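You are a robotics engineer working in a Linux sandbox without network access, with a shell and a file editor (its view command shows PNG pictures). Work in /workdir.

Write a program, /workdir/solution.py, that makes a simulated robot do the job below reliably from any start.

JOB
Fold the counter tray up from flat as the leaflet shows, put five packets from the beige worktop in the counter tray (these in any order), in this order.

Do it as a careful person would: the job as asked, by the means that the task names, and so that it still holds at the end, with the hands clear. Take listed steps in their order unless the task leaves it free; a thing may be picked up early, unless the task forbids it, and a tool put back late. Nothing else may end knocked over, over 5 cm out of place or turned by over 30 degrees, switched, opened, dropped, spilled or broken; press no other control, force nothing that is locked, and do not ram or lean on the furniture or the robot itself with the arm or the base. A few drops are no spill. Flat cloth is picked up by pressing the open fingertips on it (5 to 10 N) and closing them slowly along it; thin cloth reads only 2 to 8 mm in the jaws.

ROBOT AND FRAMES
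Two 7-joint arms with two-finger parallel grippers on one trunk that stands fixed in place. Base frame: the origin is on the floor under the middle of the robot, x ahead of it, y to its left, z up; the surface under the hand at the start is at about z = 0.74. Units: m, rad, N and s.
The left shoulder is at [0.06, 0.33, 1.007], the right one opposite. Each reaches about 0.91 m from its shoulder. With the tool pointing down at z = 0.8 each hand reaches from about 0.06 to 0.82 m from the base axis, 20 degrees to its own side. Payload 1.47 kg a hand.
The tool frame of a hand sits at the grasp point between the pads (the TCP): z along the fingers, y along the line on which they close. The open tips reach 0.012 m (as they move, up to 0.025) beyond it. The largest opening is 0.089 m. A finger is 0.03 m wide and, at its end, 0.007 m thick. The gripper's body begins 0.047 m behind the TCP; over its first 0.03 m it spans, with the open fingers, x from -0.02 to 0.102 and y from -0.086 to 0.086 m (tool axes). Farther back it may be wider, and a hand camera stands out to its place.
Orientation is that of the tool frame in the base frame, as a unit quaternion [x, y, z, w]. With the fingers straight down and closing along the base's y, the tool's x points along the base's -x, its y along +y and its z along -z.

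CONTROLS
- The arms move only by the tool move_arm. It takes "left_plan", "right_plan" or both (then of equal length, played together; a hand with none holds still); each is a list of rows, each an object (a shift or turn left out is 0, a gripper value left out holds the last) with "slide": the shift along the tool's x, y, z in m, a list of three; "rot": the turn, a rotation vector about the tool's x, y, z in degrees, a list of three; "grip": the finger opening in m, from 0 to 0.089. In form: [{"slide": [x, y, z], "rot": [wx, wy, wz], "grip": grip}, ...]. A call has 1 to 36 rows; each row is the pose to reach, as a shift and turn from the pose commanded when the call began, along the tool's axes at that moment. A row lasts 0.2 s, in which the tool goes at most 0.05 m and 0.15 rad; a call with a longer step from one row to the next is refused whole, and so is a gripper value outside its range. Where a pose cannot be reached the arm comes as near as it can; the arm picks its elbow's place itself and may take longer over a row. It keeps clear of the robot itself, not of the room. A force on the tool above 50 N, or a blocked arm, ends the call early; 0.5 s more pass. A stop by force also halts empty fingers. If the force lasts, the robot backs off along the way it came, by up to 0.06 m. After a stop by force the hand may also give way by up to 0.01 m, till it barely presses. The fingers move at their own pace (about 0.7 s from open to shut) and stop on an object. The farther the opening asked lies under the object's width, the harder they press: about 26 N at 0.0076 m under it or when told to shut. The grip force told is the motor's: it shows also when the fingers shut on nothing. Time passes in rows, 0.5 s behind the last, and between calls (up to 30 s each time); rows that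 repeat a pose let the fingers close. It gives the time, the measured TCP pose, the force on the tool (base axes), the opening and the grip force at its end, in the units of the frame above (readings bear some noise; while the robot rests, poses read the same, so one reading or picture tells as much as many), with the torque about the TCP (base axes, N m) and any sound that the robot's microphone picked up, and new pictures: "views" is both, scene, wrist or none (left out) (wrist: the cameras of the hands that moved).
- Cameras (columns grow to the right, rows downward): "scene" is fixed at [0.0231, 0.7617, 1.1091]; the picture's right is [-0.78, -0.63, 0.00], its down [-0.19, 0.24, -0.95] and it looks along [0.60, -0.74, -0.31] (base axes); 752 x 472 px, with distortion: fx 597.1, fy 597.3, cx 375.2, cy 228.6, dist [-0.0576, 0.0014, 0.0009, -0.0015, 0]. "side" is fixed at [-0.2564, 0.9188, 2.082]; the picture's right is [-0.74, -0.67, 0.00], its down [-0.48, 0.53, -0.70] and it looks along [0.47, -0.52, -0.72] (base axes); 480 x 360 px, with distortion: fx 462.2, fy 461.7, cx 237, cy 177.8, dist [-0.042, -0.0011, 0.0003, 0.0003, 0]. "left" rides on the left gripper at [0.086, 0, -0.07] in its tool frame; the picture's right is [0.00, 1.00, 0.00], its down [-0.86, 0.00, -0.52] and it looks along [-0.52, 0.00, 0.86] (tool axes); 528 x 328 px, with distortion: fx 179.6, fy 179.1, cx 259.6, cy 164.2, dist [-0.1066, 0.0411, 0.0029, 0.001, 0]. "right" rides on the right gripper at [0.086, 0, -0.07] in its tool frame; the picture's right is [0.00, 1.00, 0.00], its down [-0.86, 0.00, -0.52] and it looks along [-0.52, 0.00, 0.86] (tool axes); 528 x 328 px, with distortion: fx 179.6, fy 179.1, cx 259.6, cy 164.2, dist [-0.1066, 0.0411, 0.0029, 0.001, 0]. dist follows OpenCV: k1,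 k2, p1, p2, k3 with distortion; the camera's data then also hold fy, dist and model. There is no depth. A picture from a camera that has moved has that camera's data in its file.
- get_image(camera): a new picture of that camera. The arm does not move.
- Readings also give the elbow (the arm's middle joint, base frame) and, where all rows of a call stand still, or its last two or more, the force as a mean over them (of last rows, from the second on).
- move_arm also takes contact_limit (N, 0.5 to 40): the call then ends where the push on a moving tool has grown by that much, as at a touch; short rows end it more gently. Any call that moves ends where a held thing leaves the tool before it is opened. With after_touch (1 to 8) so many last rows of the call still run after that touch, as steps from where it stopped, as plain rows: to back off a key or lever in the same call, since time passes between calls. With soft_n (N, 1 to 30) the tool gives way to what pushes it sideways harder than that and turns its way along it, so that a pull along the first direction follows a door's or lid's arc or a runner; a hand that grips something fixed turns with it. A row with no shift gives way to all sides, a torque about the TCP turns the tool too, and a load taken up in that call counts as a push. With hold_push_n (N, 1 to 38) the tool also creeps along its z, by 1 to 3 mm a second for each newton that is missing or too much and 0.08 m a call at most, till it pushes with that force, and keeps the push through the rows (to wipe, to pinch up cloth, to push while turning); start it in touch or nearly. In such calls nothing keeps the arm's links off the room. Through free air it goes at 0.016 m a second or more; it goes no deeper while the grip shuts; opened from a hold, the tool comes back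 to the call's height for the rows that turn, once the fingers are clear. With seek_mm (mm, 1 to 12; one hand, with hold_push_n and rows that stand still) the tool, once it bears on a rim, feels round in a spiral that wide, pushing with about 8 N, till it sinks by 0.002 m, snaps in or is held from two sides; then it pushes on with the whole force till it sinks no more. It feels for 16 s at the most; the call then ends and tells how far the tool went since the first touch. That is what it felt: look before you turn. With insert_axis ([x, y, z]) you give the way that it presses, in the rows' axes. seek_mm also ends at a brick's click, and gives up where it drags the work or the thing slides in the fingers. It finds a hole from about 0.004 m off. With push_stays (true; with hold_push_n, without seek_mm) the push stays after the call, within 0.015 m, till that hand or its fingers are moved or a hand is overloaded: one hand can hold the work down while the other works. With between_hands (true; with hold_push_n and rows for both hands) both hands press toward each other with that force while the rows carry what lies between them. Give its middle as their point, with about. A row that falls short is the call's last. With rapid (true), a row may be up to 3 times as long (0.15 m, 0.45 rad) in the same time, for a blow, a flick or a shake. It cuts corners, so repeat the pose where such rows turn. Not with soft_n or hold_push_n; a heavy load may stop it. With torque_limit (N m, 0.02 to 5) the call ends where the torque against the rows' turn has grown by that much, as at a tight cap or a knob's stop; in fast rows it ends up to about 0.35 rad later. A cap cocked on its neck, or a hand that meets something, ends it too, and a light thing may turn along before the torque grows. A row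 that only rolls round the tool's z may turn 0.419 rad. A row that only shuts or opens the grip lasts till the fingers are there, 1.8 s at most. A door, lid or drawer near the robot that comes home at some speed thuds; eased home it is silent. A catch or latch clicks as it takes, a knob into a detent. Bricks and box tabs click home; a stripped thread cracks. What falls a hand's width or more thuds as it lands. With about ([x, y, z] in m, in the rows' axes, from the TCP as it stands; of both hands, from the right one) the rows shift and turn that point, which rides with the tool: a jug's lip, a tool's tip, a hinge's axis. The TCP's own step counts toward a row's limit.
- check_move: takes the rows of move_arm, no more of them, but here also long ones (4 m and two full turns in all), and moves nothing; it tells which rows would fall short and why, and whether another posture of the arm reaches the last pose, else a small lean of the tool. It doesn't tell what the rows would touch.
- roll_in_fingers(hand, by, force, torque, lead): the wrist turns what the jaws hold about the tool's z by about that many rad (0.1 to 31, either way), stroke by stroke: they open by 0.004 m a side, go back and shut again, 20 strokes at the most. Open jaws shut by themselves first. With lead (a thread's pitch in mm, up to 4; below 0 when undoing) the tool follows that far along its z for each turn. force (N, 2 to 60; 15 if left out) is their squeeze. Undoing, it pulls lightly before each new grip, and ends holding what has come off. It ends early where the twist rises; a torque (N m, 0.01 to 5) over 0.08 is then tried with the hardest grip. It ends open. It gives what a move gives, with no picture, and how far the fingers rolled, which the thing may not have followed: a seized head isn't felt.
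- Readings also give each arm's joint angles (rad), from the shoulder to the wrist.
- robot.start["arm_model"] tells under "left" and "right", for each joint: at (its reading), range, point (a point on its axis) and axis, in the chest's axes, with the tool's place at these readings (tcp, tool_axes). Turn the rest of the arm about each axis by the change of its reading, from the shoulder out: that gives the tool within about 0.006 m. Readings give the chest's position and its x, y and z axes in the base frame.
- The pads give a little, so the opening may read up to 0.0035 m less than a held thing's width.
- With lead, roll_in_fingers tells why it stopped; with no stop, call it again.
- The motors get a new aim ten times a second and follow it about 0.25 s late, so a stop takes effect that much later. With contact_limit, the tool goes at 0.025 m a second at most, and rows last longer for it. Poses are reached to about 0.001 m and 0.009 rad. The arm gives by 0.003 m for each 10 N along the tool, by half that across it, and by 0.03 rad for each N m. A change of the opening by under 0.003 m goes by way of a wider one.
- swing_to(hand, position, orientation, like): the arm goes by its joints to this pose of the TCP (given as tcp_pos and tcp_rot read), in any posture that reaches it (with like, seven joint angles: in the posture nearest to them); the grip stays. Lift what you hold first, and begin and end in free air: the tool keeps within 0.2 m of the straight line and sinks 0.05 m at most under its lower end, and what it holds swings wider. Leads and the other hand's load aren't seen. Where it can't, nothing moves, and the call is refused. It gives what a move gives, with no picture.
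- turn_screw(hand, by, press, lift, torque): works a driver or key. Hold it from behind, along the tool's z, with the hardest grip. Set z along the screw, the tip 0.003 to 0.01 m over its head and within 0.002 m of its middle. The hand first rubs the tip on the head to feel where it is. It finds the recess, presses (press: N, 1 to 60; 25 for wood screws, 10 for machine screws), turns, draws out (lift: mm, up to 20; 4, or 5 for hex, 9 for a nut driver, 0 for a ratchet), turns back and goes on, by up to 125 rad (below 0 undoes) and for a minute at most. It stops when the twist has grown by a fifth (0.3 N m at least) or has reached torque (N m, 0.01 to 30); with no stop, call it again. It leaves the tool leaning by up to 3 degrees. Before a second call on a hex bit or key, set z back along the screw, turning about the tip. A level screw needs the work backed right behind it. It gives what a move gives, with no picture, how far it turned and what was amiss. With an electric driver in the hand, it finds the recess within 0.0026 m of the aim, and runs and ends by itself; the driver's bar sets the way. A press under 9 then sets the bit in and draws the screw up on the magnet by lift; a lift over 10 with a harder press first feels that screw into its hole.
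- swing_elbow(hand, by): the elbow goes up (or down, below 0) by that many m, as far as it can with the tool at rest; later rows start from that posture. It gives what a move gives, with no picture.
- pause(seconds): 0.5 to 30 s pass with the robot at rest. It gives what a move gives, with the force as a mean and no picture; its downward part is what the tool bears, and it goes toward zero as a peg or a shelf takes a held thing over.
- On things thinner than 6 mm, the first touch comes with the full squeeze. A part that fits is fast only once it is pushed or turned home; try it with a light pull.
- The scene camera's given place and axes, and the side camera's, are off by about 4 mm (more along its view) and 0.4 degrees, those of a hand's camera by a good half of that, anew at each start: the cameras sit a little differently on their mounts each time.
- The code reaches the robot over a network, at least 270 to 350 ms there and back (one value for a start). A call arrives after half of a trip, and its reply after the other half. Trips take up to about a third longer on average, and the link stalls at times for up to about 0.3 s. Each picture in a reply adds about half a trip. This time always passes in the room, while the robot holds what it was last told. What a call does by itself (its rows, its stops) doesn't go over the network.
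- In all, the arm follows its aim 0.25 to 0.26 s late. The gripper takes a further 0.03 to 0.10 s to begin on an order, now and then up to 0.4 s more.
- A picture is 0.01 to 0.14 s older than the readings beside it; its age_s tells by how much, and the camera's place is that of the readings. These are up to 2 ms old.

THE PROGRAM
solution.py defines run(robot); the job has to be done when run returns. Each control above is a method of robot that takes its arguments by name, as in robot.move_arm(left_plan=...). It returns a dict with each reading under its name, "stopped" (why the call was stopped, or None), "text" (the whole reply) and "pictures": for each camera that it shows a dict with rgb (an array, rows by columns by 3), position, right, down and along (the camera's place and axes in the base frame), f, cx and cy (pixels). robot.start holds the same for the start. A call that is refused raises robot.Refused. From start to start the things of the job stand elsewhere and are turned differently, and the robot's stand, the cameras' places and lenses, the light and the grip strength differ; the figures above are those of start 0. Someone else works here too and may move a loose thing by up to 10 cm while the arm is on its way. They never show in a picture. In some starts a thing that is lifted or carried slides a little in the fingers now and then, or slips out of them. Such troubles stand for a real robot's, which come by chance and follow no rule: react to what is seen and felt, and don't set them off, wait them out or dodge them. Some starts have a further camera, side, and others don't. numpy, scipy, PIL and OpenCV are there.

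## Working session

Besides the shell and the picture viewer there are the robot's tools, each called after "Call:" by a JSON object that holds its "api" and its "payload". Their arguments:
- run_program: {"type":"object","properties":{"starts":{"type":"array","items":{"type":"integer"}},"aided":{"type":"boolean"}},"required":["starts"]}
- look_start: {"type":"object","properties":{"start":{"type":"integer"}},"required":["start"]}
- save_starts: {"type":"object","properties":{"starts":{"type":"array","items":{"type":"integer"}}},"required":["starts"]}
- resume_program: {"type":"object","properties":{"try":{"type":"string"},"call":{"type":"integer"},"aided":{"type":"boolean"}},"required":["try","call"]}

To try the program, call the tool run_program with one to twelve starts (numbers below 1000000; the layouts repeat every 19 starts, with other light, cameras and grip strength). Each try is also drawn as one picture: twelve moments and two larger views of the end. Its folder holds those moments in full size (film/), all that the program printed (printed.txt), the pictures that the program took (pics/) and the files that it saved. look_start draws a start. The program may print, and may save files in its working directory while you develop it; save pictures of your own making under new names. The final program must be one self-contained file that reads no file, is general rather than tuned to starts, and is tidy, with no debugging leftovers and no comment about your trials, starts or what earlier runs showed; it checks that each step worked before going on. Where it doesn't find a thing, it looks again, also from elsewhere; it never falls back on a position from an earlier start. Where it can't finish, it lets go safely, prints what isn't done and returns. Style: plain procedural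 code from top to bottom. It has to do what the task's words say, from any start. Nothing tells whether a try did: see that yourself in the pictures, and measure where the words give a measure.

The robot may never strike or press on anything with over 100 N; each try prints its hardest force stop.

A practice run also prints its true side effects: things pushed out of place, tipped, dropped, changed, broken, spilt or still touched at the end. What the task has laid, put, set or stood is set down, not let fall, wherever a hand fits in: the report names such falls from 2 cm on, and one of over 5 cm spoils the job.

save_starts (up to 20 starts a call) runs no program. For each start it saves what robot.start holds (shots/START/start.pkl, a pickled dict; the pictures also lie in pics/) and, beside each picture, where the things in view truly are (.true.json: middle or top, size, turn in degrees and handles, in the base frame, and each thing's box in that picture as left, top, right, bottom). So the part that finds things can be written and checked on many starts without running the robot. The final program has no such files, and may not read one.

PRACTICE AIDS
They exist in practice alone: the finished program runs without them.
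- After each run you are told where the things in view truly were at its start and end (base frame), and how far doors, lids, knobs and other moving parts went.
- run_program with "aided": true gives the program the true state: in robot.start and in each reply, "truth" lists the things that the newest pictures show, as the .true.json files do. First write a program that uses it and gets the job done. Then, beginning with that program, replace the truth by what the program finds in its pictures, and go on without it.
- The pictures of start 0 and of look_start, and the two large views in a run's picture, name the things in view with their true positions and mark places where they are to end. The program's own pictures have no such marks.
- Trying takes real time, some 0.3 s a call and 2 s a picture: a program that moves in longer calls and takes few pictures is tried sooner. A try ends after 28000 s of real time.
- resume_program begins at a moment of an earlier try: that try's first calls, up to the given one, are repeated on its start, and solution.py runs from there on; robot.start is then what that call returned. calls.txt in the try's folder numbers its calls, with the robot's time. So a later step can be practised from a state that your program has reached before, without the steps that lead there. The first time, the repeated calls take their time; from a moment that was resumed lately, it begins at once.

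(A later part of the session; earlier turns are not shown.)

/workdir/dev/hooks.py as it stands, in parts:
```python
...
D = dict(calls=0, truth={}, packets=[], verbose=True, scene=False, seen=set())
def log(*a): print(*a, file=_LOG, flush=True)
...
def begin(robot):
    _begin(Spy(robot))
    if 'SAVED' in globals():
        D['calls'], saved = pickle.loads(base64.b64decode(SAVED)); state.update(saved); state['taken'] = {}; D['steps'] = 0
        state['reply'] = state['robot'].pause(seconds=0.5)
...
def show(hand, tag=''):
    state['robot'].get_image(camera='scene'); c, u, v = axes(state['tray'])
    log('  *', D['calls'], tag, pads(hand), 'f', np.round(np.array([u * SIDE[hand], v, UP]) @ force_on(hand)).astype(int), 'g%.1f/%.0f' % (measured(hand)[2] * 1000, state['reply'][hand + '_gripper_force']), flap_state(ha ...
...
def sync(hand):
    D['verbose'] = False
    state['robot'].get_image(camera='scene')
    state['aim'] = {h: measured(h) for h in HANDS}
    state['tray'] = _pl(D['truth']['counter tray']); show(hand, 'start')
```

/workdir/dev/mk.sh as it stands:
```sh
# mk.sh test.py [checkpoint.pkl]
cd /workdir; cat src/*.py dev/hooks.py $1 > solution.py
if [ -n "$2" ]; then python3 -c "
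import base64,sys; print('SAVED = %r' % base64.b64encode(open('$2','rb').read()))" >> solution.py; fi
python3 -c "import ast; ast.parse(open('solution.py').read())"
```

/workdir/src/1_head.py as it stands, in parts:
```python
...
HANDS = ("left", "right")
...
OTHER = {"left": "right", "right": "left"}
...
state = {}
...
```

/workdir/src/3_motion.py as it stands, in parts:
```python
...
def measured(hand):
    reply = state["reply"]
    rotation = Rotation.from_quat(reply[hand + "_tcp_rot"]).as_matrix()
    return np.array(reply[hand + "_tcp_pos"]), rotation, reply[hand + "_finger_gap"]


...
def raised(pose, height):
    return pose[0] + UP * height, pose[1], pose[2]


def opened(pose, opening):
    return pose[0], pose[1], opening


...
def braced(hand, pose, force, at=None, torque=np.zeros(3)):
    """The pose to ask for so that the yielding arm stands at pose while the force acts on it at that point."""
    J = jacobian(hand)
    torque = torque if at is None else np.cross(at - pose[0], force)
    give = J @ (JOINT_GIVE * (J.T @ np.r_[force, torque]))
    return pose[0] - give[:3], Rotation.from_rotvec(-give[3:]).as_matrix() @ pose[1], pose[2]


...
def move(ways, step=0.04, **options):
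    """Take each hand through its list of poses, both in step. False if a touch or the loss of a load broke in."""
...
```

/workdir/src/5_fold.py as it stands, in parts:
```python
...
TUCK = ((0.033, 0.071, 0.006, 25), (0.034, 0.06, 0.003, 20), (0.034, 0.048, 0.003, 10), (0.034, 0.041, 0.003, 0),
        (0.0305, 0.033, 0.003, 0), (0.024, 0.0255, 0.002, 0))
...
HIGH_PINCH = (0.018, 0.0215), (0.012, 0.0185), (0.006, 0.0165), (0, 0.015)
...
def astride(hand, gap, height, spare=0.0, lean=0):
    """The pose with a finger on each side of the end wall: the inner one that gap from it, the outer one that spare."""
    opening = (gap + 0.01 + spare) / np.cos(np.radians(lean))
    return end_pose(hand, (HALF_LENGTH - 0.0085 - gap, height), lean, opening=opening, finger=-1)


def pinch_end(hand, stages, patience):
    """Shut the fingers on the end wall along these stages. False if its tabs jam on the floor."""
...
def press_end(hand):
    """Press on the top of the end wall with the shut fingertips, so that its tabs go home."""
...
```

```bash
cd /workdir; cat src/6_packets.py; cat dev/hooks.py
```

```text
# ---------------------------------------------------------------- packets, and room to work

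GRASP_HEIGHT, GRASP_OPENING, SQUEEZE, CARRY = 0.031, 0.062, 0.030, 0.105
FINGER_BOX = ((0.015, PACKET_WIDTH / 2 + 0.012),)
# Packets lie crosswise in the tray and in a zigzag, which leaves room for the fingers: places from its middle.
ZIGZAG = np.array([(0.028 * (-1) ** abs(i), 0.048 * i, np.pi / 2) for i in range(-2, 3)])


def box_points(box):
    return place_grid((0, 0, 0), (*box, 0), (box[0] / 3, box[1] / 3, 1))


def hand_for(place):
    return "left" if place[1] > state["tray"][1] else "right"


def grasp_at(hand, place, heading=-45):
    """The pose that closes across a packet, with the camera nearest that heading. Far off, the wrist leans back."""
    c, u, _ = axes(place)
    camera = min((u, -u), key=lambda way: abs(heading_of(hand, pointing_down(way)) - heading))
    home = (SHOULDER * (1, SIDE[hand], 1) - c) * (1, 1, 0)
    for lean in range(0, 36, 5):
        pose = c + UP * GRASP_HEIGHT, leaning(home, lean) @ pointing_down(camera), GRASP_OPENING
        if stretch(hand, raised(pose, CRUISE - GRASP_HEIGHT)) < REACH:
            break
    lowest = np.abs(pose[1][2]) @ (0.015, GRASP_OPENING / 2 + 0.007, tip_length(GRASP_OPENING))
    return raised(pose, max(lowest + 0.003 - GRASP_HEIGHT, 0))


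def is_far(place):
    return grasp_at(hand_for(place), place)[1][2, 2] > -0.99


def by_its_ends(place):
    """Whether a packet lies so near a wall or another packet that the fingers have more room at its ends."""
    walls = [(HALF_LENGTH - 0.004, HALF_WIDTH)]
    outside = np.sign(clearance(state["tray"], axes(place)[0], walls))
    others = [other for other in state["packets"] + state["inside"] if np.linalg.norm((other - place)[:2]) > 0.025]

    def finger_room(*box):
        points = in_base(place, box_points(box))
        return min([(outside * clearance(state["tray"], points, walls)).min() - 0.012]
                   + [clearance(other, points, PACKET_BOX).min() + 0.008 for other in others])

    return finger_room(0.015, 0.039) < min(0, finger_room(0.052, 0.015) - 0.004)


def holding(hand):
    return hand in state["taken"] and measured(hand)[2] > SQUEEZE and state["reply"][hand + "_gripper_force"] > 3


def find_again(hand, place):
    """Look at a packet on the worktop from right above it."""
    for _ in range(4):
        travel({hand: raised(grasp_at(hand, place), CRUISE - GRASP_HEIGHT)})
        views = look([hand])
        found = find_packets(views, place[:2], (0.025, 0.025), 1)
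        if not found:
            break
        shift, place = np.linalg.norm((found[0] - place)[:2]), found[0]
        if shift < 0.015:
            return place
    raise Failed("a packet was not where it had been seen")


def pick(hand, place):
    """Grip the packet at that place. Gives the pose that does."""
    grasp = opened(grasp_at(hand, place + (0, 0, np.pi / 2)), 0.089) if by_its_ends(place) else grasp_at(hand, place)
    travel({hand: raised(grasp, 0.06)})
    lower({hand: grasp})
    move({hand: [opened(grasp, SQUEEZE)] * 2})
    state["taken"] = {hand: grasp}
    if not holding(hand):
        raise Failed("the fingers closed on no packet")
    return grasp


def set_down(hand, goal, slack=0.018):
    """Carry the held packet to the goal, lower it till it bears on something, and let go."""
    goal = opened(goal, SQUEEZE)
    travel({hand: raised(goal, CARRY - GRASP_HEIGHT)}, CARRY)
    if holding(hand):
        move({hand: [raised(goal, -0.005)]}, 0.005, contact_limit=3)
    if not holding(hand):
        raise Failed("a packet slipped out of the fingers")
    if measured(hand)[0][2] > goal[0][2] + slack:
        raise Failed("a packet met something on its way down")
    release = opened(measured(hand), min(measured(hand)[2] + 0.0095, 0.089))
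    move({hand: [release] * 2})
    state["taken"] = {}
    move({hand: [raised(release, CRUISE - GRASP_HEIGHT)]}, 0.02)


def in_the_way(packet, places):
    """Whether a packet lies where the blank slides through these places, or where the hands fold it at the last."""
    hull = packet_parts([packet])[0]
    return clearance(places[-1], hull, WORKSPACE).min() < 0 or any(clearance(place, hull, BLANK + FLANKS).min() < 0.008 for place in places)


def park(index, places):
    """Move a packet to the nearest free spot within easy reach that is out of the tray's way."""
    packet = state["packets"][index]
    hand = hand_for(packet)
    spots = place_grid(packet, (0.3, 0.3, 0), (0.015, 0.015, 1))
    good = (room("to_edge", spots) > 0.06) & (room("to_back", spots) > 0.08) & (spots[:, 1] * SIDE[hand] > 0.05)
    good &= np.hypot(spots[:, 0] - SHOULDER[0], np.abs(spots[:, 1]) - SHOULDER[1]) < REACH - 0.04
    for other in state["packets"][:index] + state["packets"][index + 1:]:
        good &= np.linalg.norm((spots - other)[:, :2], axis=1) > 0.095
    spots = sorted(spots[good], key=lambda spot: np.linalg.norm(spot - packet))
    nudges = [(0.015 * a, 0.015 * b, 0) for a, b in CORNERS]
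    spot = next((spot for spot in spots if not any(in_the_way(spot + nudge, places) for nudge in nudges)), None)
    if spot is None:
        raise Failed("there was no free spot for a packet")
    packet = find_again(hand, packet)
    grasp = pick(hand, packet)
    set_down(hand, (grasp[0] + np.r_[(spot - packet)[:2], 0], *grasp[1:]))
    state["packets"][index] = np.r_[spot[:2], packet[2]]
    travel({hand: lookout(hand)})


def shortfall(places, back):
    """By how much each place misses what the next folds need, with that hand at the far wall: at most 0 is good."""
    def at(*points):
        return in_base(places, [(u, v, 0) for u, v in points])[..., :2]

    def overreach(hand, u, v):
        return np.hypot(np.linalg.norm(at((u * SIDE[hand], v))[:, 0] - SHOULDER[:2] * (1, SIDE[hand]), axis=1), 0.1) - REACH

    if min(state["folds"]["wall", side] for side in (1, -1)) < 60:
        borne = at((0, -0.145), (0.153, -0.09), (-0.153, -0.09), (0.285, 0), (-0.285, 0))
        needs = [overreach(back, 0.018, 0.168), 0.2 * (0.02 - places[:, 2] * SIDE[back]), 0.45 - places[:, 0]]
    else:
        borne = at((0.153, -0.105), (-0.153, -0.105), (0.285, -0.02), (-0.285, -0.02))
        needs = [overreach(hand, 0.16, 0.13) for hand in HANDS] + [0.43 - places[:, 0]]
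    tall = at(*[(u, 0.129) for u in np.linspace(-0.22, 0.22, 7)], (0.26, 0.07), (-0.26, 0.07))
    return np.max(needs + [0.005 - room("to_edge", borne).min(axis=1), 0.06 - room("to_back", tall).min(axis=1),
                           np.abs(places[:, 1]) - 0.15, 0.2 * (np.abs(places[:, 2]) - 0.45)], axis=0)


def working_place():
    """The nearest place where the tray can be folded, and the hand for its far wall there."""
    for hand in HANDS:
        if shortfall(state["tray"][None], hand)[0] <= 0:
            return state["tray"], hand
    places = place_grid((0.55, 0, 0), (0.12, 0.15, 0.45), (0.005, 0.01, 0.025))
    effort = np.linalg.norm((places - state["tray"]) * (1, 1, 0.25), axis=1)
    cost = np.array([effort + 20 * np.maximum(shortfall(places, hand) + 0.015, 0) for hand in HANDS])
    hand, best = np.unravel_index(np.argmin(cost), cost.shape)
    return places[best], HANDS[hand]


def slide_tray(goal):
    """Take the card lightly between two pads at its ends and slide it to the goal."""
    for lean in range(0, 25, 4):
        if max(stretch(hand, end_pose(hand, (at_ends(hand)[2], 0), 4.5, side=-lean)) for hand in HANDS) < REACH - 0.01:
            break
    pose = flank(at_ends, dict.fromkeys(HANDS, -lean))
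    move({hand: [pose(hand, 0.008, 0, (0, 1)), pose(hand, 0, 0, (5, 1))] for hand in HANDS}, 0.004)
    for state["tray"] in np.linspace(state["tray"], goal, 4)[1:]:
        move({hand: [pose(hand, 0, 0.0005, (5, 0))] for hand in HANDS}, 0.008)
    move({hand: [pose(hand, 0.008, 0.001), pose(hand, 0.008, 0.07)] for hand in HANDS})
    locate_tray()


def make_room():
    """Bring the tray to where both hands can fold it, with no packet in the way."""
    for _ in range(3):
        goal, state["back"] = working_place()
        places = np.linspace(state["tray"], goal, 8)
        for index, packet in enumerate(state["packets"]):
            if in_the_way(packet, places):
                park(index, places)
        locate_tray()
        if np.linalg.norm((goal - state["tray"]) * (1, 1, 0.25)) < 0.012:
            return
        slide_tray(goal)


def from_tray(slot):
    """A place that is given from the tray's middle, in the base frame."""
    return np.r_[in_base(state["tray"], [(slot[1], slot[0], 0)])[0, :2], state["tray"][2] + slot[2]]


def plan_slots():
    """Places from the tray's middle, from right to left, for the packets that are not yet in it, and how crowded they are."""
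    count = PACKET_COUNT - len(state["inside"])
    spots = place_grid((0, 0, 0), (0.028, 0.096, 0), (0.007, 0.008, 1))
    slots = np.vstack([spots, spots + (0, 0, np.pi / 2)])
    places = np.array([from_tray(slot) for slot in slots])
    points = in_base(places, np.vstack([box_points(box) for box in PACKET_BOX + FINGER_BOX]))

    def overlap(place, boxes):
        return np.maximum(0.002 - clearance(place, points, boxes), 0).sum(axis=1)

    def cost(plan):
        return alone[plan].sum() + np.triu(paired[plan][:, plan], 1).sum()

    alone = 0.01 * np.linalg.norm((slots[:, None] - ZIGZAG) * (1, 1, 0.01), axis=2).min(axis=1)
    alone += sum(overlap(place, PACKET_BOX) for place in state["inside"])
    paired = np.array([overlap(place, PACKET_BOX + FINGER_BOX) for place in places])
    paired = (paired + paired.T) / 2
    plans = [list(np.argsort(alone)[:count])] + np.random.default_rng(0).integers(len(slots), size=(300, count)).tolist()
    for plan in plans:
        for _ in range(4 * count):
            plan.pop(0)
            plan.append(np.argmin(alone + paired[plan].sum(axis=0)))
    plan = min(plans, key=cost)
    return sorted(slots[plan], key=lambda slot: slot[1]), cost(plan)


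def straighten():
    """Take the packet that lies most askew in the tray to a place where it leaves room for the rest."""
    askew = [min(np.linalg.norm((from_tray(slot) - packet)[:2]) for slot in ZIGZAG) for packet in state["inside"]]
    packet = state["inside"].pop(np.argmax(askew))
    goal = min((from_tray(slot) for slot in plan_slots()[0]), key=lambda place: np.linalg.norm((place - packet)[:2]))
    hand = hand_for(packet)
    travel({OTHER[hand]: lookout(OTHER[hand], 0.19, 0.26)})
    turned = np.pi / 2 * by_its_ends(packet)
    pick(hand, packet)
    set_down(hand, grasp_at(hand, goal + (0, 0, turned)))
    state["inside"].append(goal)


def stow(hand, packet, slot):
    """Put a packet in the tray."""
    travel({OTHER[hand]: lookout(OTHER[hand], 0.19, 0.26)})
    packet = find_again(hand, packet)
    if by_its_ends(packet):
        raise Failed("there was no room to grip a packet")
    pick(hand, packet)
    travel({hand: opened(raised(grasp_at(hand, from_tray(slot)), CARRY - GRASP_HEIGHT + CARD), SQUEEZE)}, CARRY)
    if holding(hand):
        confirm_tray(HANDS)
    set_down(hand, raised(grasp_at(hand, from_tray(slot)), CARD))


def fill_tray():
    """Stow the packets from the tray's middle outward, so that none is carried over another, and count them."""
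    for index, packet in enumerate(state["packets"]):
        if is_far(packet) or by_its_ends(packet):
            park(index, [state["tray"]])
    if state["packets"] and plan_slots()[1] > 0.05:
        straighten()
    slots = plan_slots()[0] if state["packets"] else []
    state["packets"].sort(key=lambda packet: abs(packet[1] - state["tray"][1]))
    while state["packets"]:
        hand = hand_for(state["packets"][0])
        count = sum(hand_for(packet) == hand for packet in state["packets"])
        stow(hand, state["packets"][0], slots.pop(count - 1 if hand == "right" else -count))
        state["packets"].pop(0)
    locate_tray()
    look_inside()
    if len(state["inside"]) < PACKET_COUNT:
        raise Failed(f"only {len(state['inside'])} packets were seen in the tray")

# ======================================================== dev hooks
import sys, pickle, base64, time as _time
np.set_printoptions(precision=1, suppress=True, linewidth=250)
_LOG = open('log.txt', 'w')
D = dict(calls=0, truth={}, packets=[], verbose=True, scene=False, seen=set())
def log(*a): print(*a, file=_LOG, flush=True)
def _wrap(a): return (a + np.pi / 2) % np.pi - np.pi / 2
def _note(r):
    tr = r.get('truth')
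    if not tr: return
    if isinstance(tr, dict): tr = tr.get('things', tr)
    D['prev_packets'] = D.get('now_packets', []); D['now_packets'] = [t for t in tr if t['name'] == 'packet']; D['last_packets'] = D['now_packets'] + D['prev_packets']
    for t in tr:
        if t['name'] == 'packet': D['packets'] = [p for p in D['packets'] if np.hypot(p['centre'][0] - t['centre'][0], p['centre'][1] - t['centre'][1]) > 0.03] + [t]
        else: D['truth'][t['name']] = t
def _pl(t): return np.array([t['centre'][0], t['centre'][1], _wrap(np.radians(t['yaw'] - 90))])
def _err(a, b): return np.r_[(a[:2] - b[:2]) * 1000, np.degrees(_wrap(a[2] - b[2]))]
def true_folds():
    T = D['truth']
    if 'counter tray' not in T: return {}
    c, u, v = axes(_pl(T['counter tray'])); f = {}
    for n, t in T.items():
        if 'now' not in t: continue
        d = np.array(t['pivot']) - c; e, s = int(np.sign(d @ u)), int(np.sign(d @ v))
        k = ('ear', s, e) if 'ear' in n else ('outer', e) if 'outer' in n else ('inner', e) if 'inner' in n else ('top', e) if 'top' in n else ('wall', s)
        f[k] = t['now']
    return f
def angles():
    f = true_folds()
    if not f: return ''
    g = lambda *k: '%.0f' % f[k] if k in f else '?'
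    return 'W %s %s | ' % (g('wall', 1), g('wall', -1)) + ' | '.join('%s E %s %s F %s %s %s' % (n, g('ear', 1, e), g('ear', -1, e), g('outer', e), g('top', e), g('inner', e)) for n, e in (('L', 1), ('R', -1))) + (' tilt %s' % D['truth']['counter tray']['tilt'] if D['truth']['counter tray']['tilt'] else '')
def tray_err():
    return str(_err(state['tray'], _pl(D['truth']['counter tray']))) if 'counter tray' in D['truth'] and 'tray' in state else ''
class Spy:
    def __init__(s, robot): s._r = robot; s.start = robot.start; s.Refused = robot.Refused; _note(robot.start)
    def __getattr__(s, n):
        f = getattr(s._r, n)
        def g(**kw):
            r = f(**kw); D['calls'] += 1; _note(r)
            if r.get('heard'): log('      heard', r['heard'])
            if r.get('stopped'): log('      STOP', D['calls'], r['stopped'][:130])
            if n != 'check_move' and 'out of reach' in r.get('text', ''): log('      REACH', [l for l in r['text'].split('\n') if 'out of reach' in l][0][:220])
            return r
        return g
_move = move
def move(ways, step=0.04, **options):
    fr = sys._getframe(1); who = '%s:%d' % (fr.f_code.co_name, fr.f_lineno - fr.f_code.co_firstlineno)
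    try: return _move(ways, step, **options)
    finally:
        if D['verbose'] and fr.f_code.co_name not in ('travel', 'feel_down'):
            if D['scene']: state['robot'].get_image(camera='scene')
            c, u, v = axes(state['tray']) if 'tray' in state else (0, np.eye(3)[1], np.eye(3)[0]); B = np.array([u, v, UP])
            log('   %d %s' % (D['calls'], who), ' | '.join('%s e%s f%s g%.1f/%.0f' % (h[0], B @ (measured(h)[0] - ways[h][-1][0]) * 1000 if h in ways else '', np.round(B @ force_on(h)).astype(int), measured(h)[2] * 1000, state['reply'][h + '_gripper_force']) for h in HANDS if h in ways or np.linalg.norm(force_on(h)) > 3).replace('  ', ' ').replace('[ ', '['), angles() if D['scene'] else '')
def _logged(name, after):
    f = globals()[name]
    def g(*a, **k):
        r = f(*a, **k); after(r, *a, **k); return r
    globals()[name] = g
_logged('locate_tray', lambda r, free=(): log('  located', D['calls'], np.round(state['tray'] * (1000, 1000, 57.3)).astype(int), 'err', tray_err(), D['fit'], ' '.join('%s=%.0f' % (''.join(map(str, k)), state['folds'][k]) for k in sorted({*free, ('wall', 1), ('wall', -1)})), '||', angles()))
_logged('confirm_tray', lambda r, hands: log('  confirmed err', tray_err(), D['fit']))
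_logged('feel_down', lambda r, poses: log('  felt', {h[0]: round(1000 * x, 1) for h, x in r.items()}))
def packet_errs():
    return [np.round(min((_err(q, _pl(t)) for t in D['packets']), key=lambda e: np.hypot(*e[:2]))).astype(int) for q in state['packets']] if D['packets'] else len(state['packets'])
_logged('survey', lambda r: log('survey', np.round(state['tray'] * (1000, 1000, 57.3)).astype(int), 'err', tray_err(), 'mounts', *[m * 1000 for m in state['mount'].values()], 'packets', *np.atleast_1d(packet_errs())))
def checkpoint(name):
    log('== %s call %d t=%.0f' % (name, D['calls'], state['reply']['time']))
    pickle.dump((D['calls'], {k: v for k, v in state.items() if k not in ('robot', 'reply')}), open('cp_%d.pkl' % D['calls'], 'wb'))
_begin = begin
def begin(robot):
    _begin(Spy(robot))
    if 'SAVED' in globals():
        D['calls'], saved = pickle.loads(base64.b64decode(SAVED)); state.update(saved); state['taken'] = {}; D['steps'] = 0
        state['reply'] = state['robot'].pause(seconds=0.5)
_fit_outline = fit_outline
def fit_outline(*a, **k):
    r = _fit_outline(*a, **k); D['fit'] = 'share %.2f sd %s' % (r[2], r[1][:3] * (1000, 1000, 57.3)); return r
_fit_tray = fit_tray
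def fit_tray(views, place, free=(), mounts=False):
    r = _fit_tray(views, place, free, mounts)
    if r is None or D.get('dump'):
        if r is None: log('  NOFIT', D['calls'], D['fit'], angles())
        pickle.dump(([{k: (x.astype(np.float16) if getattr(x, 'ndim', 0) == 2 and x.size > 100 else x) for k, x in w.items()} for w in views], place, free, {k: v for k, v in state.items() if k not in ('robot', 'reply')}, D['truth']), open('fit_%d.pkl' % D['calls'], 'wb'))
    return r
def dump_views(name, views):
    pickle.dump((views, {k: v for k, v in state.items() if k not in ('robot', 'reply')}, D['truth'], D.get('last_packets', [])), open('%s_%d.pkl' % (name, D['calls']), 'wb'))

_persist = persist
def persist(step, arguments, tries):
    name = step.__name__ + str(arguments or '')
    D['steps'] = D.get('steps', 0) + 1
    if D['steps'] <= state.get('done_steps', 0): return
    if D['steps'] > D.get('stop_after', 99): raise Failed('dev stop')
    _persist(step, arguments, tries); state['done_steps'] = D['steps']; checkpoint(name + ' ' + angles())
_let_go = let_go
def let_go():
    import traceback; e = sys.exc_info()[1]
    log('FAILED', D['calls'], e, [(f.name, f.lineno) for f in traceback.extract_tb(e.__traceback__)][1:5] if e else '', angles()); state['robot'].get_image(camera='scene'); log('   now', angles()); _let_go()
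_find_inside = find_inside
def find_inside(views):
    r = _find_inside(views)
    if D.get('dump_inside', True): dump_views('inside', [{k: (x.astype(np.float16) if getattr(x, 'ndim', 0) == 2 and x.size > 100 else x) for k, x in w.items()} for w in views])
    log('  inside', len(r), *[np.round(min((_err(q, _pl(t)) for t in D['last_packets']), key=lambda e: np.hypot(*e[:2]))).astype(int) for q in r] if D.get('last_packets') else []); return r
_logged('take_stock', lambda r: log('  stock', len(state['inside']), *[np.round(p * (1000, 1000, 57.3)).astype(int) for p in state['packets']]))
_logged('park', lambda r, i, places: log('  parked', np.round(state['packets'][i] * (1000, 1000, 57.3)).astype(int)))
_logged('working_place', lambda r: log('  working place', np.round(r[0] * (1000, 1000, 57.3)).astype(int), r[1]))
_logged('plan_slots', lambda r: log('  slots %.3f' % r[1], *[np.round(p * (1000, 1000, 57.3)).astype(int) for p in r[0]]))
def joint_log():
    _g = Spy.__getattr__
    def getattr_(s, n):
        f = _g(s, n)
        def g(**kw):
            r = f(**kw)
            if n in ('move_arm', 'pause'):
                log('    J', D['calls'], *['%s %s p %s F %s' % (h[0], np.round(np.degrees(r[h + '_joint angles']), 1), np.round(np.array(r[h + '_tcp_pos']) * 1000, 1), np.round(r[h + '_contact_force']).astype(int)) for h in HANDS])
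            return r
        return g
    Spy.__getattr__ = getattr_
def tray_z():
    T = D['truth']; t = T.get('counter tray')
    return 'z %.1f' % ((t['centre'][2] - 0.7415) * 1000) if t else ''
def pads(hand):
    p, R, g = measured(hand); c, u, v = axes(_pl(D['truth']['counter tray'])); out = u * SIDE[hand]
    y = R[:, 1] * np.sign(R[:, 1] @ out); tip = p + R[:, 2] * tip_length(g) - c
    return 'in(%.0f,%.0f) out(%.0f,%.0f) lean %.0f' % (*[1000 * x for q in (tip - y * g / 2, tip + y * g / 2) for x in (q @ out, q[2])], np.degrees(np.arcsin(-R[:, 2] @ out)))
def flap_state(hand):
    f = true_folds(); a = [f.get((k, SIDE[hand]), np.nan) for k in FLAP]; L = flap_line(*a) * 1000
    return 'F %.0f %.0f %.0f edge(%.0f,%.0f) E %.0f %.0f tilt %s %s' % (*a, *L[3], f.get(('ear', 1, SIDE[hand]), np.nan), f.get(('ear', -1, SIDE[hand]), np.nan), D['truth']['counter tray']['tilt'], tray_z())
def show(hand, tag=''):
    state['robot'].get_image(camera='scene'); c, u, v = axes(state['tray'])
    log('  *', D['calls'], tag, pads(hand), 'f', np.round(np.array([u * SIDE[hand], v, UP]) @ force_on(hand)).astype(int), 'g%.1f/%.0f' % (measured(hand)[2] * 1000, state['reply'][hand + '_gripper_force']), flap_state(hand), 'tray', tray_err())
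def rowwise(hand, poses, step, tag='', every=1):
    rows = short_rows([{hand: p} for p in poses], step)
    for i in range(0, len(rows), every):
        move({hand: [r[hand] for r in rows[i:i + every]]}, 0.05); show(hand, tag)
def sync(hand):
    D['verbose'] = False
    state['robot'].get_image(camera='scene')
    state['aim'] = {h: measured(h) for h in HANDS}
    state['tray'] = _pl(D['truth']['counter tray']); show(hand, 'start')
```

```bash
cd /workdir; cat src/2_vision.py
```

```text
# ---------------------------------------------------------------- seeing

def camera_of(view, mount=None):
    """The place and axes of a picture's camera, with the error of its mount taken out."""
    mount = state["mount"][view["name"]] if mount is None else mount
    return view["position"] + mount[:3] @ view["axes"], Rotation.from_rotvec(mount[3:]).as_matrix() @ view["axes"]


def project(view, points, mount=None):
    position, camera_axes = camera_of(view, mount)
    p = (np.asarray(points) - position) @ camera_axes.T
    return p[..., :2] / np.maximum(p[..., 2:], 0.005) * view["focus"] + view["centre"]


def sample(image, pixels):
    """Values of an image at these pixels; 0 outside it."""
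    flat = np.clip(pixels, -10, 2000).astype(np.float32).reshape(-1, pixels.shape[-2], 2)
    parts = [cv2.remap(image, flat[i:i + 30000], None, cv2.INTER_LINEAR) for i in range(0, len(flat), 30000)]
    return np.concatenate(parts).reshape(pixels.shape[:-1])


def worktop_grid(step, x=(0.2, 1.0), y=(-0.75, 0.75)):
    X, Y = np.meshgrid(np.arange(x[0], x[1], step), np.arange(y[0], y[1], step), indexing="ij")
    return np.stack([X, Y, np.full_like(X, state["table"])], axis=-1)


def make_view(name, picture):
    """A picture without its distortion, and how much each pixel is bare worktop, coloured or yellow."""
    focus = np.array([picture["f"], picture.get("fy", picture["f"])])
    centre = np.array([picture["cx"], picture["cy"]])
    K = np.array([[focus[0], 0, centre[0]], [0, focus[1], centre[1]], [0, 0, 1]])
    rgb = cv2.undistort(np.ascontiguousarray(picture["rgb"]), K, np.array(picture.get("dist", np.zeros(5)), float))
    rgb = cv2.GaussianBlur(rgb.astype(np.float32), (0, 0), 0.6)
    if name in HANDS:
        rgb[int(centre[1] + 0.62 * focus[1]):] = 0
    view = dict(name=name, focus=focus, centre=centre, position=np.array(picture["position"], float),
                axes=np.array([picture["right"], picture["down"], picture["along"]], float), bright=rgb[..., 1])
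    logs = np.log(rgb + 4)
    a, b = logs[..., 0] - logs[..., 1], logs[..., 1] - logs[..., 2]
    if name not in state["beige"]:
        pixels = project(view, worktop_grid(0.01, (0.42, 0.75), (-0.45, 0.45)))
        A, B, G = (sample(m, pixels) for m in (a, b, rgb[..., 1]))
        pale = (G > 70) & (np.abs(A - 0.1) < 0.15) & (np.abs(B - 0.22) < 0.17)
        if pale.sum() > 100:
            state["beige"][name] = np.median(A[pale]), np.median(B[pale])
    a0, b0 = state["beige"].get(name, (0.1, 0.2))
    a, b, lit = a - a0, b - b0, rgb[..., 0] > 35
    view["wrapper"] = np.maximum(np.clip((0.65 - a) / 0.2, 0, 1), (a > 0.97) & (rgb[..., 0] > 0.5 * np.percentile(rgb[..., 0], 90))).astype(np.float32)
    view["colour"] = (np.clip(np.maximum(a / 0.78, b / 1.25), 0, 1) * lit).astype(np.float32)
    view["yellow"] = (np.clip(np.maximum(b / 0.9, (a - 0.95) / 0.3 * (b > 0.05)), 0, 1) * lit).astype(np.float32)
    view["ground"] = ((np.abs(a - 0.03) < 0.13) & (b > -0.085) & (b < 0.25) & (rgb[..., 1] > 45)).astype(np.float32)
    return view


def outlines(view, parts):
    """For each convex part, its points and the order of those that bound it in the picture."""
    eye = camera_of(view)[0]
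    found = []
    for points in parts:
        if len(points) < 10:
            normal = unit(np.cross(points[1] - points[0], points[2] - points[1]))
            shift = normal * np.sign(normal @ (eye - points[0])) * CARD / 2
        else:
            shift = np.zeros(3)
        pixels = np.clip(project(view, points + shift), -5000, 5000)
        found.append((shift, pixels, cv2.convexHull(pixels.astype(np.float32), returnPoints=False).ravel()))
    return found


def silhouette(view, parts):
    mask = np.zeros(view["ground"].shape, np.uint8)
    for _, pixels, order in outlines(view, parts):
        cv2.fillConvexPoly(mask, np.round(pixels[order] * 8).astype(np.int32), 1, shift=3)
    return mask.astype(np.float32)


def edge_matches(view, parts, reach, hidden):
    """Points on the silhouette of the parts, each with the nearest place where colour meets bare worktop."""
    rows, first = [], 0
    for points, (shift, pixels, order) in zip(parts, outlines(view, parts)):
        for i, j in zip(order, np.roll(order, -1)):
            along = pixels[j] - pixels[i]
            count = int(min(np.linalg.norm(along) / 3, 100))
            if count:
                normal = unit([along[1], -along[0]])
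                rows += [(first + i, first + j, (k + 0.5) / count, *normal, *shift) for k in range(count)]
        first += len(points)
    rows = np.array(rows).reshape(-1, 8)
    ends, share, normal, shift = rows[:, :2].astype(int), rows[:, 2:3], rows[:, 3:5], rows[:, 5:]
    points = np.vstack(parts)
    at = project(view, points[ends[:, 0]] * (1 - share) + points[ends[:, 1]] * share + shift)
    if not len(at):
        return None
    offsets = np.arange(-reach, reach + 0.1, 0.5)
    line = at[:, None] + normal[:, None] * offsets[:, None]
    colour = sample(view["colour"], line)
    edge = (colour[:, :-1] >= 0.36) & (colour[:, 1:] < 0.36)
    edge &= sample(view["ground"], line + 3 * normal[:, None])[:, :-1] > 0.5
    edge &= sample(view["colour"], line - 2 * normal[:, None])[:, :-1] > 0.5
    k = np.argmin(np.where(edge, np.abs(offsets[:-1]), 99), axis=1)
    n = np.arange(len(k))
    offset = offsets[k] + 0.5 * (colour[n, k] - 0.36) / np.maximum(colour[n, k] - colour[n, k + 1], 1e-3)
    mask, (near, outside, inside) = silhouette(view, parts), (at + np.multiply.outer((2.5, 5, -5), normal))[:, None]
    seen = sample(np.maximum(mask, hidden), near)[0] < 0.3
    keep = seen & edge.any(axis=1)
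    wrong = np.maximum(sample(view["colour"] * (1 - mask) * (1 - hidden), outside), sample(view["ground"] * mask, inside))[0] > 0.5
    return dict(ends=ends[keep], share=share[keep], normal=normal[keep], shift=shift[keep],
                goal=(at + normal * offset[:, None])[keep], wrong=(seen & wrong & ~keep).sum())


def fit_outline(views, shape, guess, spread, others=(), reaches=(8, 5, 3, 3), mounts=False):
    """Refine the numbers of a shape, and on request the cameras' mounts, till its outline lies on the pictures' edges.

    Gives the numbers, their standard errors and the share of the outline in plain sight that lies on an edge.
    """
    names = sorted({view["name"] for view in views}) if mounts else []
    size = len(guess)
    prior = np.concatenate([guess] + [np.zeros(6) for _ in names])
    spread = np.concatenate([spread] + [[0.0025] * 3 + [0.004] * 3 for _ in names])
    values = np.concatenate([guess] + [state["mount"][name] for name in names])
    hidden = [cv2.dilate(silhouette(view, others), np.ones((5, 5))) for view in views]
    for reach in reaches:
        matches = [(view, edge_matches(view, shape(values[:size]), reach, mask)) for view, mask in zip(views, hidden)]
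        matches = [(view, m) for view, m in matches if m is not None]
        if sum(len(m["goal"]) for _, m in matches) < 8:
            return values[:size], spread[:size], 0.0

        def misfit(x):
            points = np.vstack(shape(x[:size]))
            errors = []
            for view, m in matches:
                mount = x[size + 6 * names.index(view["name"]):][:6] if mounts else None
                p = points[m["ends"][:, 0]] * (1 - m["share"]) + points[m["ends"][:, 1]] * m["share"] + m["shift"]
                errors.append(((project(view, p, mount) - m["goal"]) * m["normal"]).sum(axis=1))
            return np.concatenate(errors)

        error = misfit(values)
        slope = np.column_stack([(misfit(values + 1e-3 * d) - error) / 1e-3 for d in np.diag(spread)])
        step = np.zeros(len(values))
        for _ in range(5):
            weight = 0.25 / (1 + ((error + slope @ step) / (reach / 4)) ** 2)
            normal = slope.T @ (slope * weight[:, None]) + np.eye(len(values))
            step = -np.linalg.solve(normal, slope.T @ (weight * error) + (values - prior) / spread)
        values = values + step * spread
        for i, name in enumerate(names):
            state["mount"][name] = values[size + 6 * i:size + 6 * i + 6]
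    share = len(error) / (len(error) + sum(m["wrong"] for _, m in matches))
    return values[:size], (np.sqrt(np.diag(np.linalg.inv(normal))) * spread)[:size], share


def score_places(views, maps, places, inside, around):
    """How well each place shows colour at the points inside and bare worktop at the points around."""
    points = np.vstack([inside, around])
    signs = np.r_[np.full(len(inside), 1 / len(inside)), np.full(len(around), -1 / len(around))]
    scores = np.zeros(len(places))
    for i in range(0, len(places), 4000):
        world = in_base(places[i:i + 4000], points)
        for view, image in zip(views, maps):
            scores[i:i + 4000] += sample(image, project(view, world)) @ signs
    return scores / len(views)


def tray_parts(place, folds):
    return [in_base(place, panel) for panel in tray_panels(folds)]


def packet_parts(places):
    return [in_base(place, packet_hull()) for place in places]


def search_tray(views, middle, reach):
    """The best place for the tray, as it is folded now, within that reach of a middle."""
    panels = tray_panels(state["folds"])
    inside = np.vstack([0.85 * p + 0.15 * p.mean(axis=0) for p in panels] + [0.5 * panels[0]])
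    plan = np.zeros((80, 140), np.uint8)
    for panel in panels:
        cv2.fillConvexPoly(plan, np.round(panel[:, :2] / 0.005 + (70, 40)).astype(np.int32), 1)
    rim = cv2.findContours(cv2.dilate(plan, np.ones((9, 9))), cv2.RETR_EXTERNAL, cv2.CHAIN_APPROX_NONE)[0][0][::6, 0]
    around = np.column_stack([(rim - (70, 40)) * 0.005, np.zeros(len(rim))])
    maps = [cv2.GaussianBlur(view["colour"] * (1 - view["yellow"]) - view["ground"], (0, 0), 2) for view in views]
    for step in ((0.02, 0.02, 0.1), (0.005, 0.005, 0.025)):
        places = place_grid(middle, reach, step)
        middle, reach = places[np.argmax(score_places(views, maps, places, inside, around))], step
    return middle


def scan_folds(views, place, free):
    """Try all angles for the creases named in free, and keep those whose silhouette fits plainly better."""
    folds, maps = state["folds"], [view["colour"] * (1 - view["yellow"]) - view["ground"] for view in views]

    def score(change):
        parts = tray_parts(place, {**folds, **change})
        seen = sum((silhouette(view, parts) * image).sum() for view, image in zip(views, maps))
        return seen - 3 * sum(abs(angle - folds[name]) for name, angle in change.items())

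    for name in free:
        if name[0] in ("wall", "ear"):
            changes = [{name: angle} for angle in range(-20 * (name[0] == "ear"), 111, 5)]
        else:
            changes = [{("outer", name[1]): outer, ("top", name[1]): curl, ("inner", name[1]): curl}
                       for outer in range(0, 91, 10) for curl in range(0, 91, 10) if name[0] == "outer"]
        folds.update(max([{}] + changes, key=score))


def fit_tray(views, place, free=(), mounts=False):
    """The tray's place and the angles of the creases named in free; None if the pictures don't bear them out."""
    def shape(x):
        return tray_parts(x[:3], {**state["folds"], **dict(zip(free, x[3:]))})

    guess = np.r_[place, [state["folds"][name] for name in free]]
    spread = np.r_[0.02, 0.02, 0.1, [15.0] * len(free)]
    held = [position + 1.2 * (packet_hull() - UP * PACKET_HEIGHT / 4) @ rotation.T for position, rotation, _ in map(measured, state["taken"])]
    x, error, share = fit_outline(views, shape, guess, spread, packet_parts(state["packets"]) + held, (12, 8, 5, 3, 3), mounts)
    if share < 0.85 or max(error[:2]) > 0.003 or error[2] > 0.012:
        return None
    return x[:3], dict(zip(free, x[3:]))


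def search_packets(views, spots, most, screens=()):
    """Places of the packets at these spots, the plainest first. Screens are parts that may hide them."""
    inside = np.array([(u, v, 0.02) for u in (-0.03, -0.015, 0, 0.015, 0.03) for v in (-0.015, 0, 0.015)] + [(0, 0, 0.035)])
    around = np.array([(u, v, 0.02) for u in (-0.03, 0, 0.03) for v in (-0.032, 0.032)] + [(u, v, 0.02) for u in (-0.048, 0.048) for v in (-0.012, 0.012)])
    maps, yellow = [], []
    for view in views:
        free = 1 - cv2.dilate(silhouette(view, screens), np.ones((3, 3)))
        maps.append(cv2.GaussianBlur((np.maximum(view["yellow"], 0.5 * view["colour"]) - view["ground"]) * free, (0, 0), 1))
        yellow.append(sample(cv2.GaussianBlur(view["yellow"], (0, 0), 3) * (maps[-1] > 0), project(view, in_base(spots, [(0, 0, 0.02)])))[:, 0])
    places = (spots[np.max(yellow, axis=0) > 0.15, None] + np.arange(-6, 6)[:, None] * (0, 0, np.pi / 12)).reshape(-1, 3)
    scores = np.array([score_places([view], [image], places, inside, around) for view, image in zip(views, maps)])
    scores = scores.max(axis=0) + np.minimum(scores.min(axis=0), 0) + 0.3 * scores.mean(axis=0)
    found = []
    while len(found) < most and len(places) and scores.max() > 1.0:
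        found.append(places[np.argmax(scores)])
        _, u, v = axes(found[-1])
        offset = places[:, :2] - found[-1][:2]
        scores[(offset @ u[:2] / 0.062) ** 2 + (offset @ v[:2] / 0.038) ** 2 < 1] = 0
    for i, place in enumerate(found):
        others = list(screens) + packet_parts(found[:i] + found[i + 1:])
        found[i] = fit_outline(views, lambda x: packet_parts([x]), place, (0.01, 0.01, 0.3), others, (5, 4, 3))[0]
    return found


def find_packets(views, middle, reach, most):
    """Places of the packets on the worktop within that reach of a middle."""
    spots = place_grid((*middle, 0), (*reach, 0), (0.008, 0.008, 1))
    return search_packets(views, spots, most, tray_parts(state["tray"], state["folds"]))


def find_inside(views):
    """Places of the packets in the tray, where its red floor is the ground that they stand out from."""
    rim = in_base(state["tray"], [(a * (HALF_LENGTH - 0.008), b * (HALF_WIDTH - 0.004), WALL) for a, b in CORNERS])
    inner = []
    for view in views:
        opening = silhouette(view, [rim]) * (view["bright"] > 0)
        wrapper = cv2.morphologyEx(view["wrapper"] * opening, cv2.MORPH_CLOSE, np.ones((5, 5)))
        inner.append({**view, "position": view["position"] - UP * CARD, "colour": wrapper, "yellow": wrapper, "ground": opening - wrapper})
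    spots = place_grid((0, 0, 0), (HALF_LENGTH - 0.02, HALF_WIDTH - 0.015, 0), (0.006, 0.006, 1))
    return search_packets(inner, in_base(state["tray"], spots) * (1, 1, 0), PACKET_COUNT)
```

```bash
cd /workdir; cat > dev/t.py <<'EOF'
D['dump'] = False
def run(robot):
    begin(robot)
    hand = [h for h in HANDS if measured(h)[2] > 0.03][0]; sync(hand)
    high = astride(hand, *HIGH_PINCH[-1])
    move({hand: [astride(hand, *stage) for stage in TUCK]}, 0.004)
    move({OTHER[hand]: [raised(opened(measured(OTHER[hand]), 0), height) for height in (0.005, 0.08)]})
    pinch_end(hand, HIGH_PINCH, 1); show(hand, 'pinched')
    G = 0.004
    move({hand: [opened(high, G)] * 2})
    move({hand: [opened(raised(high, -0.021), G)] * 4}, 0.002); show(hand, 'down')
    move({hand: [opened(braced(hand, measured(hand), np.zeros(3)), G)]}); show(hand, 'eased')
    move({hand: [opened(state["aim"][hand], 0.03)] * 2}); show(hand, 'open')
    move({hand: [raised(opened(state["aim"][hand], 0.03), 0.08)]}); show(hand, 'up')
    press_end(hand); show(hand, 'pressed')
    log(state['clicks'])
EOF
sh dev/mk.sh dev/t.py runs/110_start59/cp_193.pkl; cat runs/115_start59/log.txt | cut -c1-220
```

```text
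  * 196 start in(116,74) out(172,59) lean 15 f [1 0 3] g58.4/1 F 91 27 42 edge(103,78) E 91 91 tilt 0 z -0.5 tray [0. 0. 0.]
  * 200 pinched in(145,15) out(154,15) lean -0 f [1 0 4] g9.2/21 F 90 69 111 edge(146,8) E 90 90 tilt 0 z -0.5 tray [1. 0. 0.]
  * 203 down 8 in(146,15) out(155,15) lean -0 f [ 5 -2 20] g9.2/17 F 90 69 111 edge(146,8) E 90 90 tilt 0 z -0.5 tray [1. 1. 0.]
  * 205 down 11 in(146,14) out(155,14) lean -1 f [ 7 -4 25] g9.2/17 F 90 69 111 edge(146,8) E 90 90 tilt 0 z -0.5 tray [1. 1. 0.]
  * 207 down 14 in(146,12) out(155,12) lean -1 f [ 8 -4 26] g9.2/17 F 90 70 110 edge(146,7) E 90 90 tilt 0 z -0.5 tray [0. 1. 0.]
  * 209 down 17 in(146,9) out(155,9) lean -0 f [ 7 -3 26] g9.2/18 F 90 71 109 edge(146,7) E 90 90 tilt 0 z -0.5 tray [0. 1. 0.]
  * 211 down 20 in(146,6) out(155,6) lean -0 f [ 6 -3 26] g9.2/17 F 90 72 108 edge(146,7) E 90 90 tilt 0 z -0.5 tray [0. 1. 0.]
  * 213 down 23 in(146,3) out(155,3) lean -0 f [ 6 -3 26] g9.2/17 F 90 74 106 edge(146,7) E 90 90 tilt 0 z -0.5 tray [0. 1. 0.]
  * 215 down 26 in(145,3) out(155,3) lean -0 f [ 9 -5 34] g9.2/17 F 90 76 105 edge(146,7) E 90 90 tilt 0 z -0.5 tray [0. 1. 0.]
```

Call:
{"api": "resume_program", "payload": {"try": "110_start59", "call": 225, "aided": true}}

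```text
start 59: the program ran to its end; ended at 498 s after 22 calls; force stops 0; side effects: none; picture: runs/116_start59/film.png
truly, at the start (base frame, m): counter tray middle [0.56, -0.008, 0.741], turned 95.0 degrees; packet middle [0.716, 0.296, 0.76], turned -57.0 degrees; counter tray inside top [0.556, -0.009, 0.743], turned 95.0 degrees; packet middle [0.473, -0.378, 0.76], turned -61.0 degrees; packet middle [0.702, -0.295, 0.76], turned -93.0 degrees; packet middle [0.569, 0.354, 0.76], turned -82.0 degrees; packet middle [0.458, 0.342, 0.76], turned -96.0 degrees; counter tray right inner wall middle [0.541, 0.23, 0.741], turned to 0.0 degrees (shut 90.0, open 0.0); counter tray right wall top middle [0.543, 0.201, 0.741], turned to 0.0 degrees (shut 90.0, open 0.0); counter tray left back ear middle [0.474, -0.2, 0.741], turned to 0.0 degrees (shut 90.0, open 0.0); counter tray right outer wall middle [0.546, 0.171, 0.741], turned to 0.0 degrees (shut 90.0, open 0.0); counter tray right front ear middle [0.647, 0.184, 0.741], turned to 0.0 degrees (shut 90.0, open 0.0); counter tray right back ear middle [0.444, 0.167, 0.741], turned to 0.0 degrees (shut 90.0, open 0.0); counter tray left outer wall middle [0.575, -0.188, 0.741], turned to 0.0 degrees (shut 90.0, open 0.0); counter tray left wall top middle [0.578, -0.217, 0.741], turned to 0.0 degrees (shut 90.0, open 0.0); counter tray left inner wall middle [0.58, -0.247, 0.741], turned to 0.0 degrees (shut 90.0, open 0.0)
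truly, at the end (base frame, m): counter tray middle [0.511, 0.004, 0.741], turned 102.0 degrees; packet middle [0.431, 0.387, 0.76], turned -95.0 degrees; counter tray inside top [0.507, 0.003, 0.743], turned 102.0 degrees; packet middle [0.473, -0.378, 0.76], turned -61.0 degrees; packet middle [0.702, -0.295, 0.76], turned -93.0 degrees; packet middle [0.569, 0.354, 0.76], turned -82.0 degrees; packet middle [0.716, 0.296, 0.76], turned -57.0 degrees; counter tray right inner wall middle [0.478, 0.16, 0.797], turned to 62.3 degrees (shut 90.0, open 0.0); counter tray right wall top middle [0.473, 0.185, 0.787], turned to 49.6 degrees (shut 90.0, open 0.0); counter tray right outer wall middle [0.476, 0.17, 0.762], turned to 51.8 degrees (shut 90.0, open 0.0); counter tray right front ear middle [0.523, 0.161, 0.77], turned to 88.6 degrees (shut 90.0, open 0.0); counter tray right back ear middle [0.436, 0.144, 0.77], turned to 86.4 degrees (shut 90.0, open 0.0); counter tray left back ear middle [0.498, -0.152, 0.77], turned to 89.1 degrees (shut 90.0, open 0.0); counter tray left front ear middle [0.585, -0.134, 0.77], turned to 89.7 degrees (shut 90.0, open 0.0); counter tray left outer wall middle [0.548, -0.172, 0.742], turned to 0.0 degrees (shut 90.0, open 0.0); counter tray back wall middle [0.434, -0.012, 0.768], turned to 85.2 degrees (shut 90.0, open 0.0)
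truly, parts that move: counter tray right inner wall turns from 90 (shut) to 0 (open) degrees: 0 at the start, 0 to 110.6 on the way, 62.3 at the end; counter tray right wall top turns from 90 (shut) to 0 (open) degrees: 0 at the start, 0 to 91.4 on the way, 49.6 at the end; counter tray left back ear turns from 90 (shut) to 0 (open) degrees: 0 at the start, 0 to 89.6 on the way, 89.1 at the end; counter tray right outer wall turns from 90 (shut) to 0 (open) degrees: 0 at the start, 0 to 90.6 on the way, 51.8 at the end; counter tray right front ear turns from 90 (shut) to 0 (open) degrees: 0 at the start, 0 to 91.9 on the way, 88.6 at the end; counter tray right back ear turns from 90 (shut) to 0 (open) degrees: 0 at the start, 0 to 91.9 on the way, 86.4 at the end; counter tray left outer wall turns from 90 (shut) to 0 (open) degrees: 0 at the start, 0 to 0 on the way, 0 at the end; counter tray left wall top turns from 90 (shut) to 0 (open) degrees: 0 at the start, 0 to 0 on the way, -0 at the end
```

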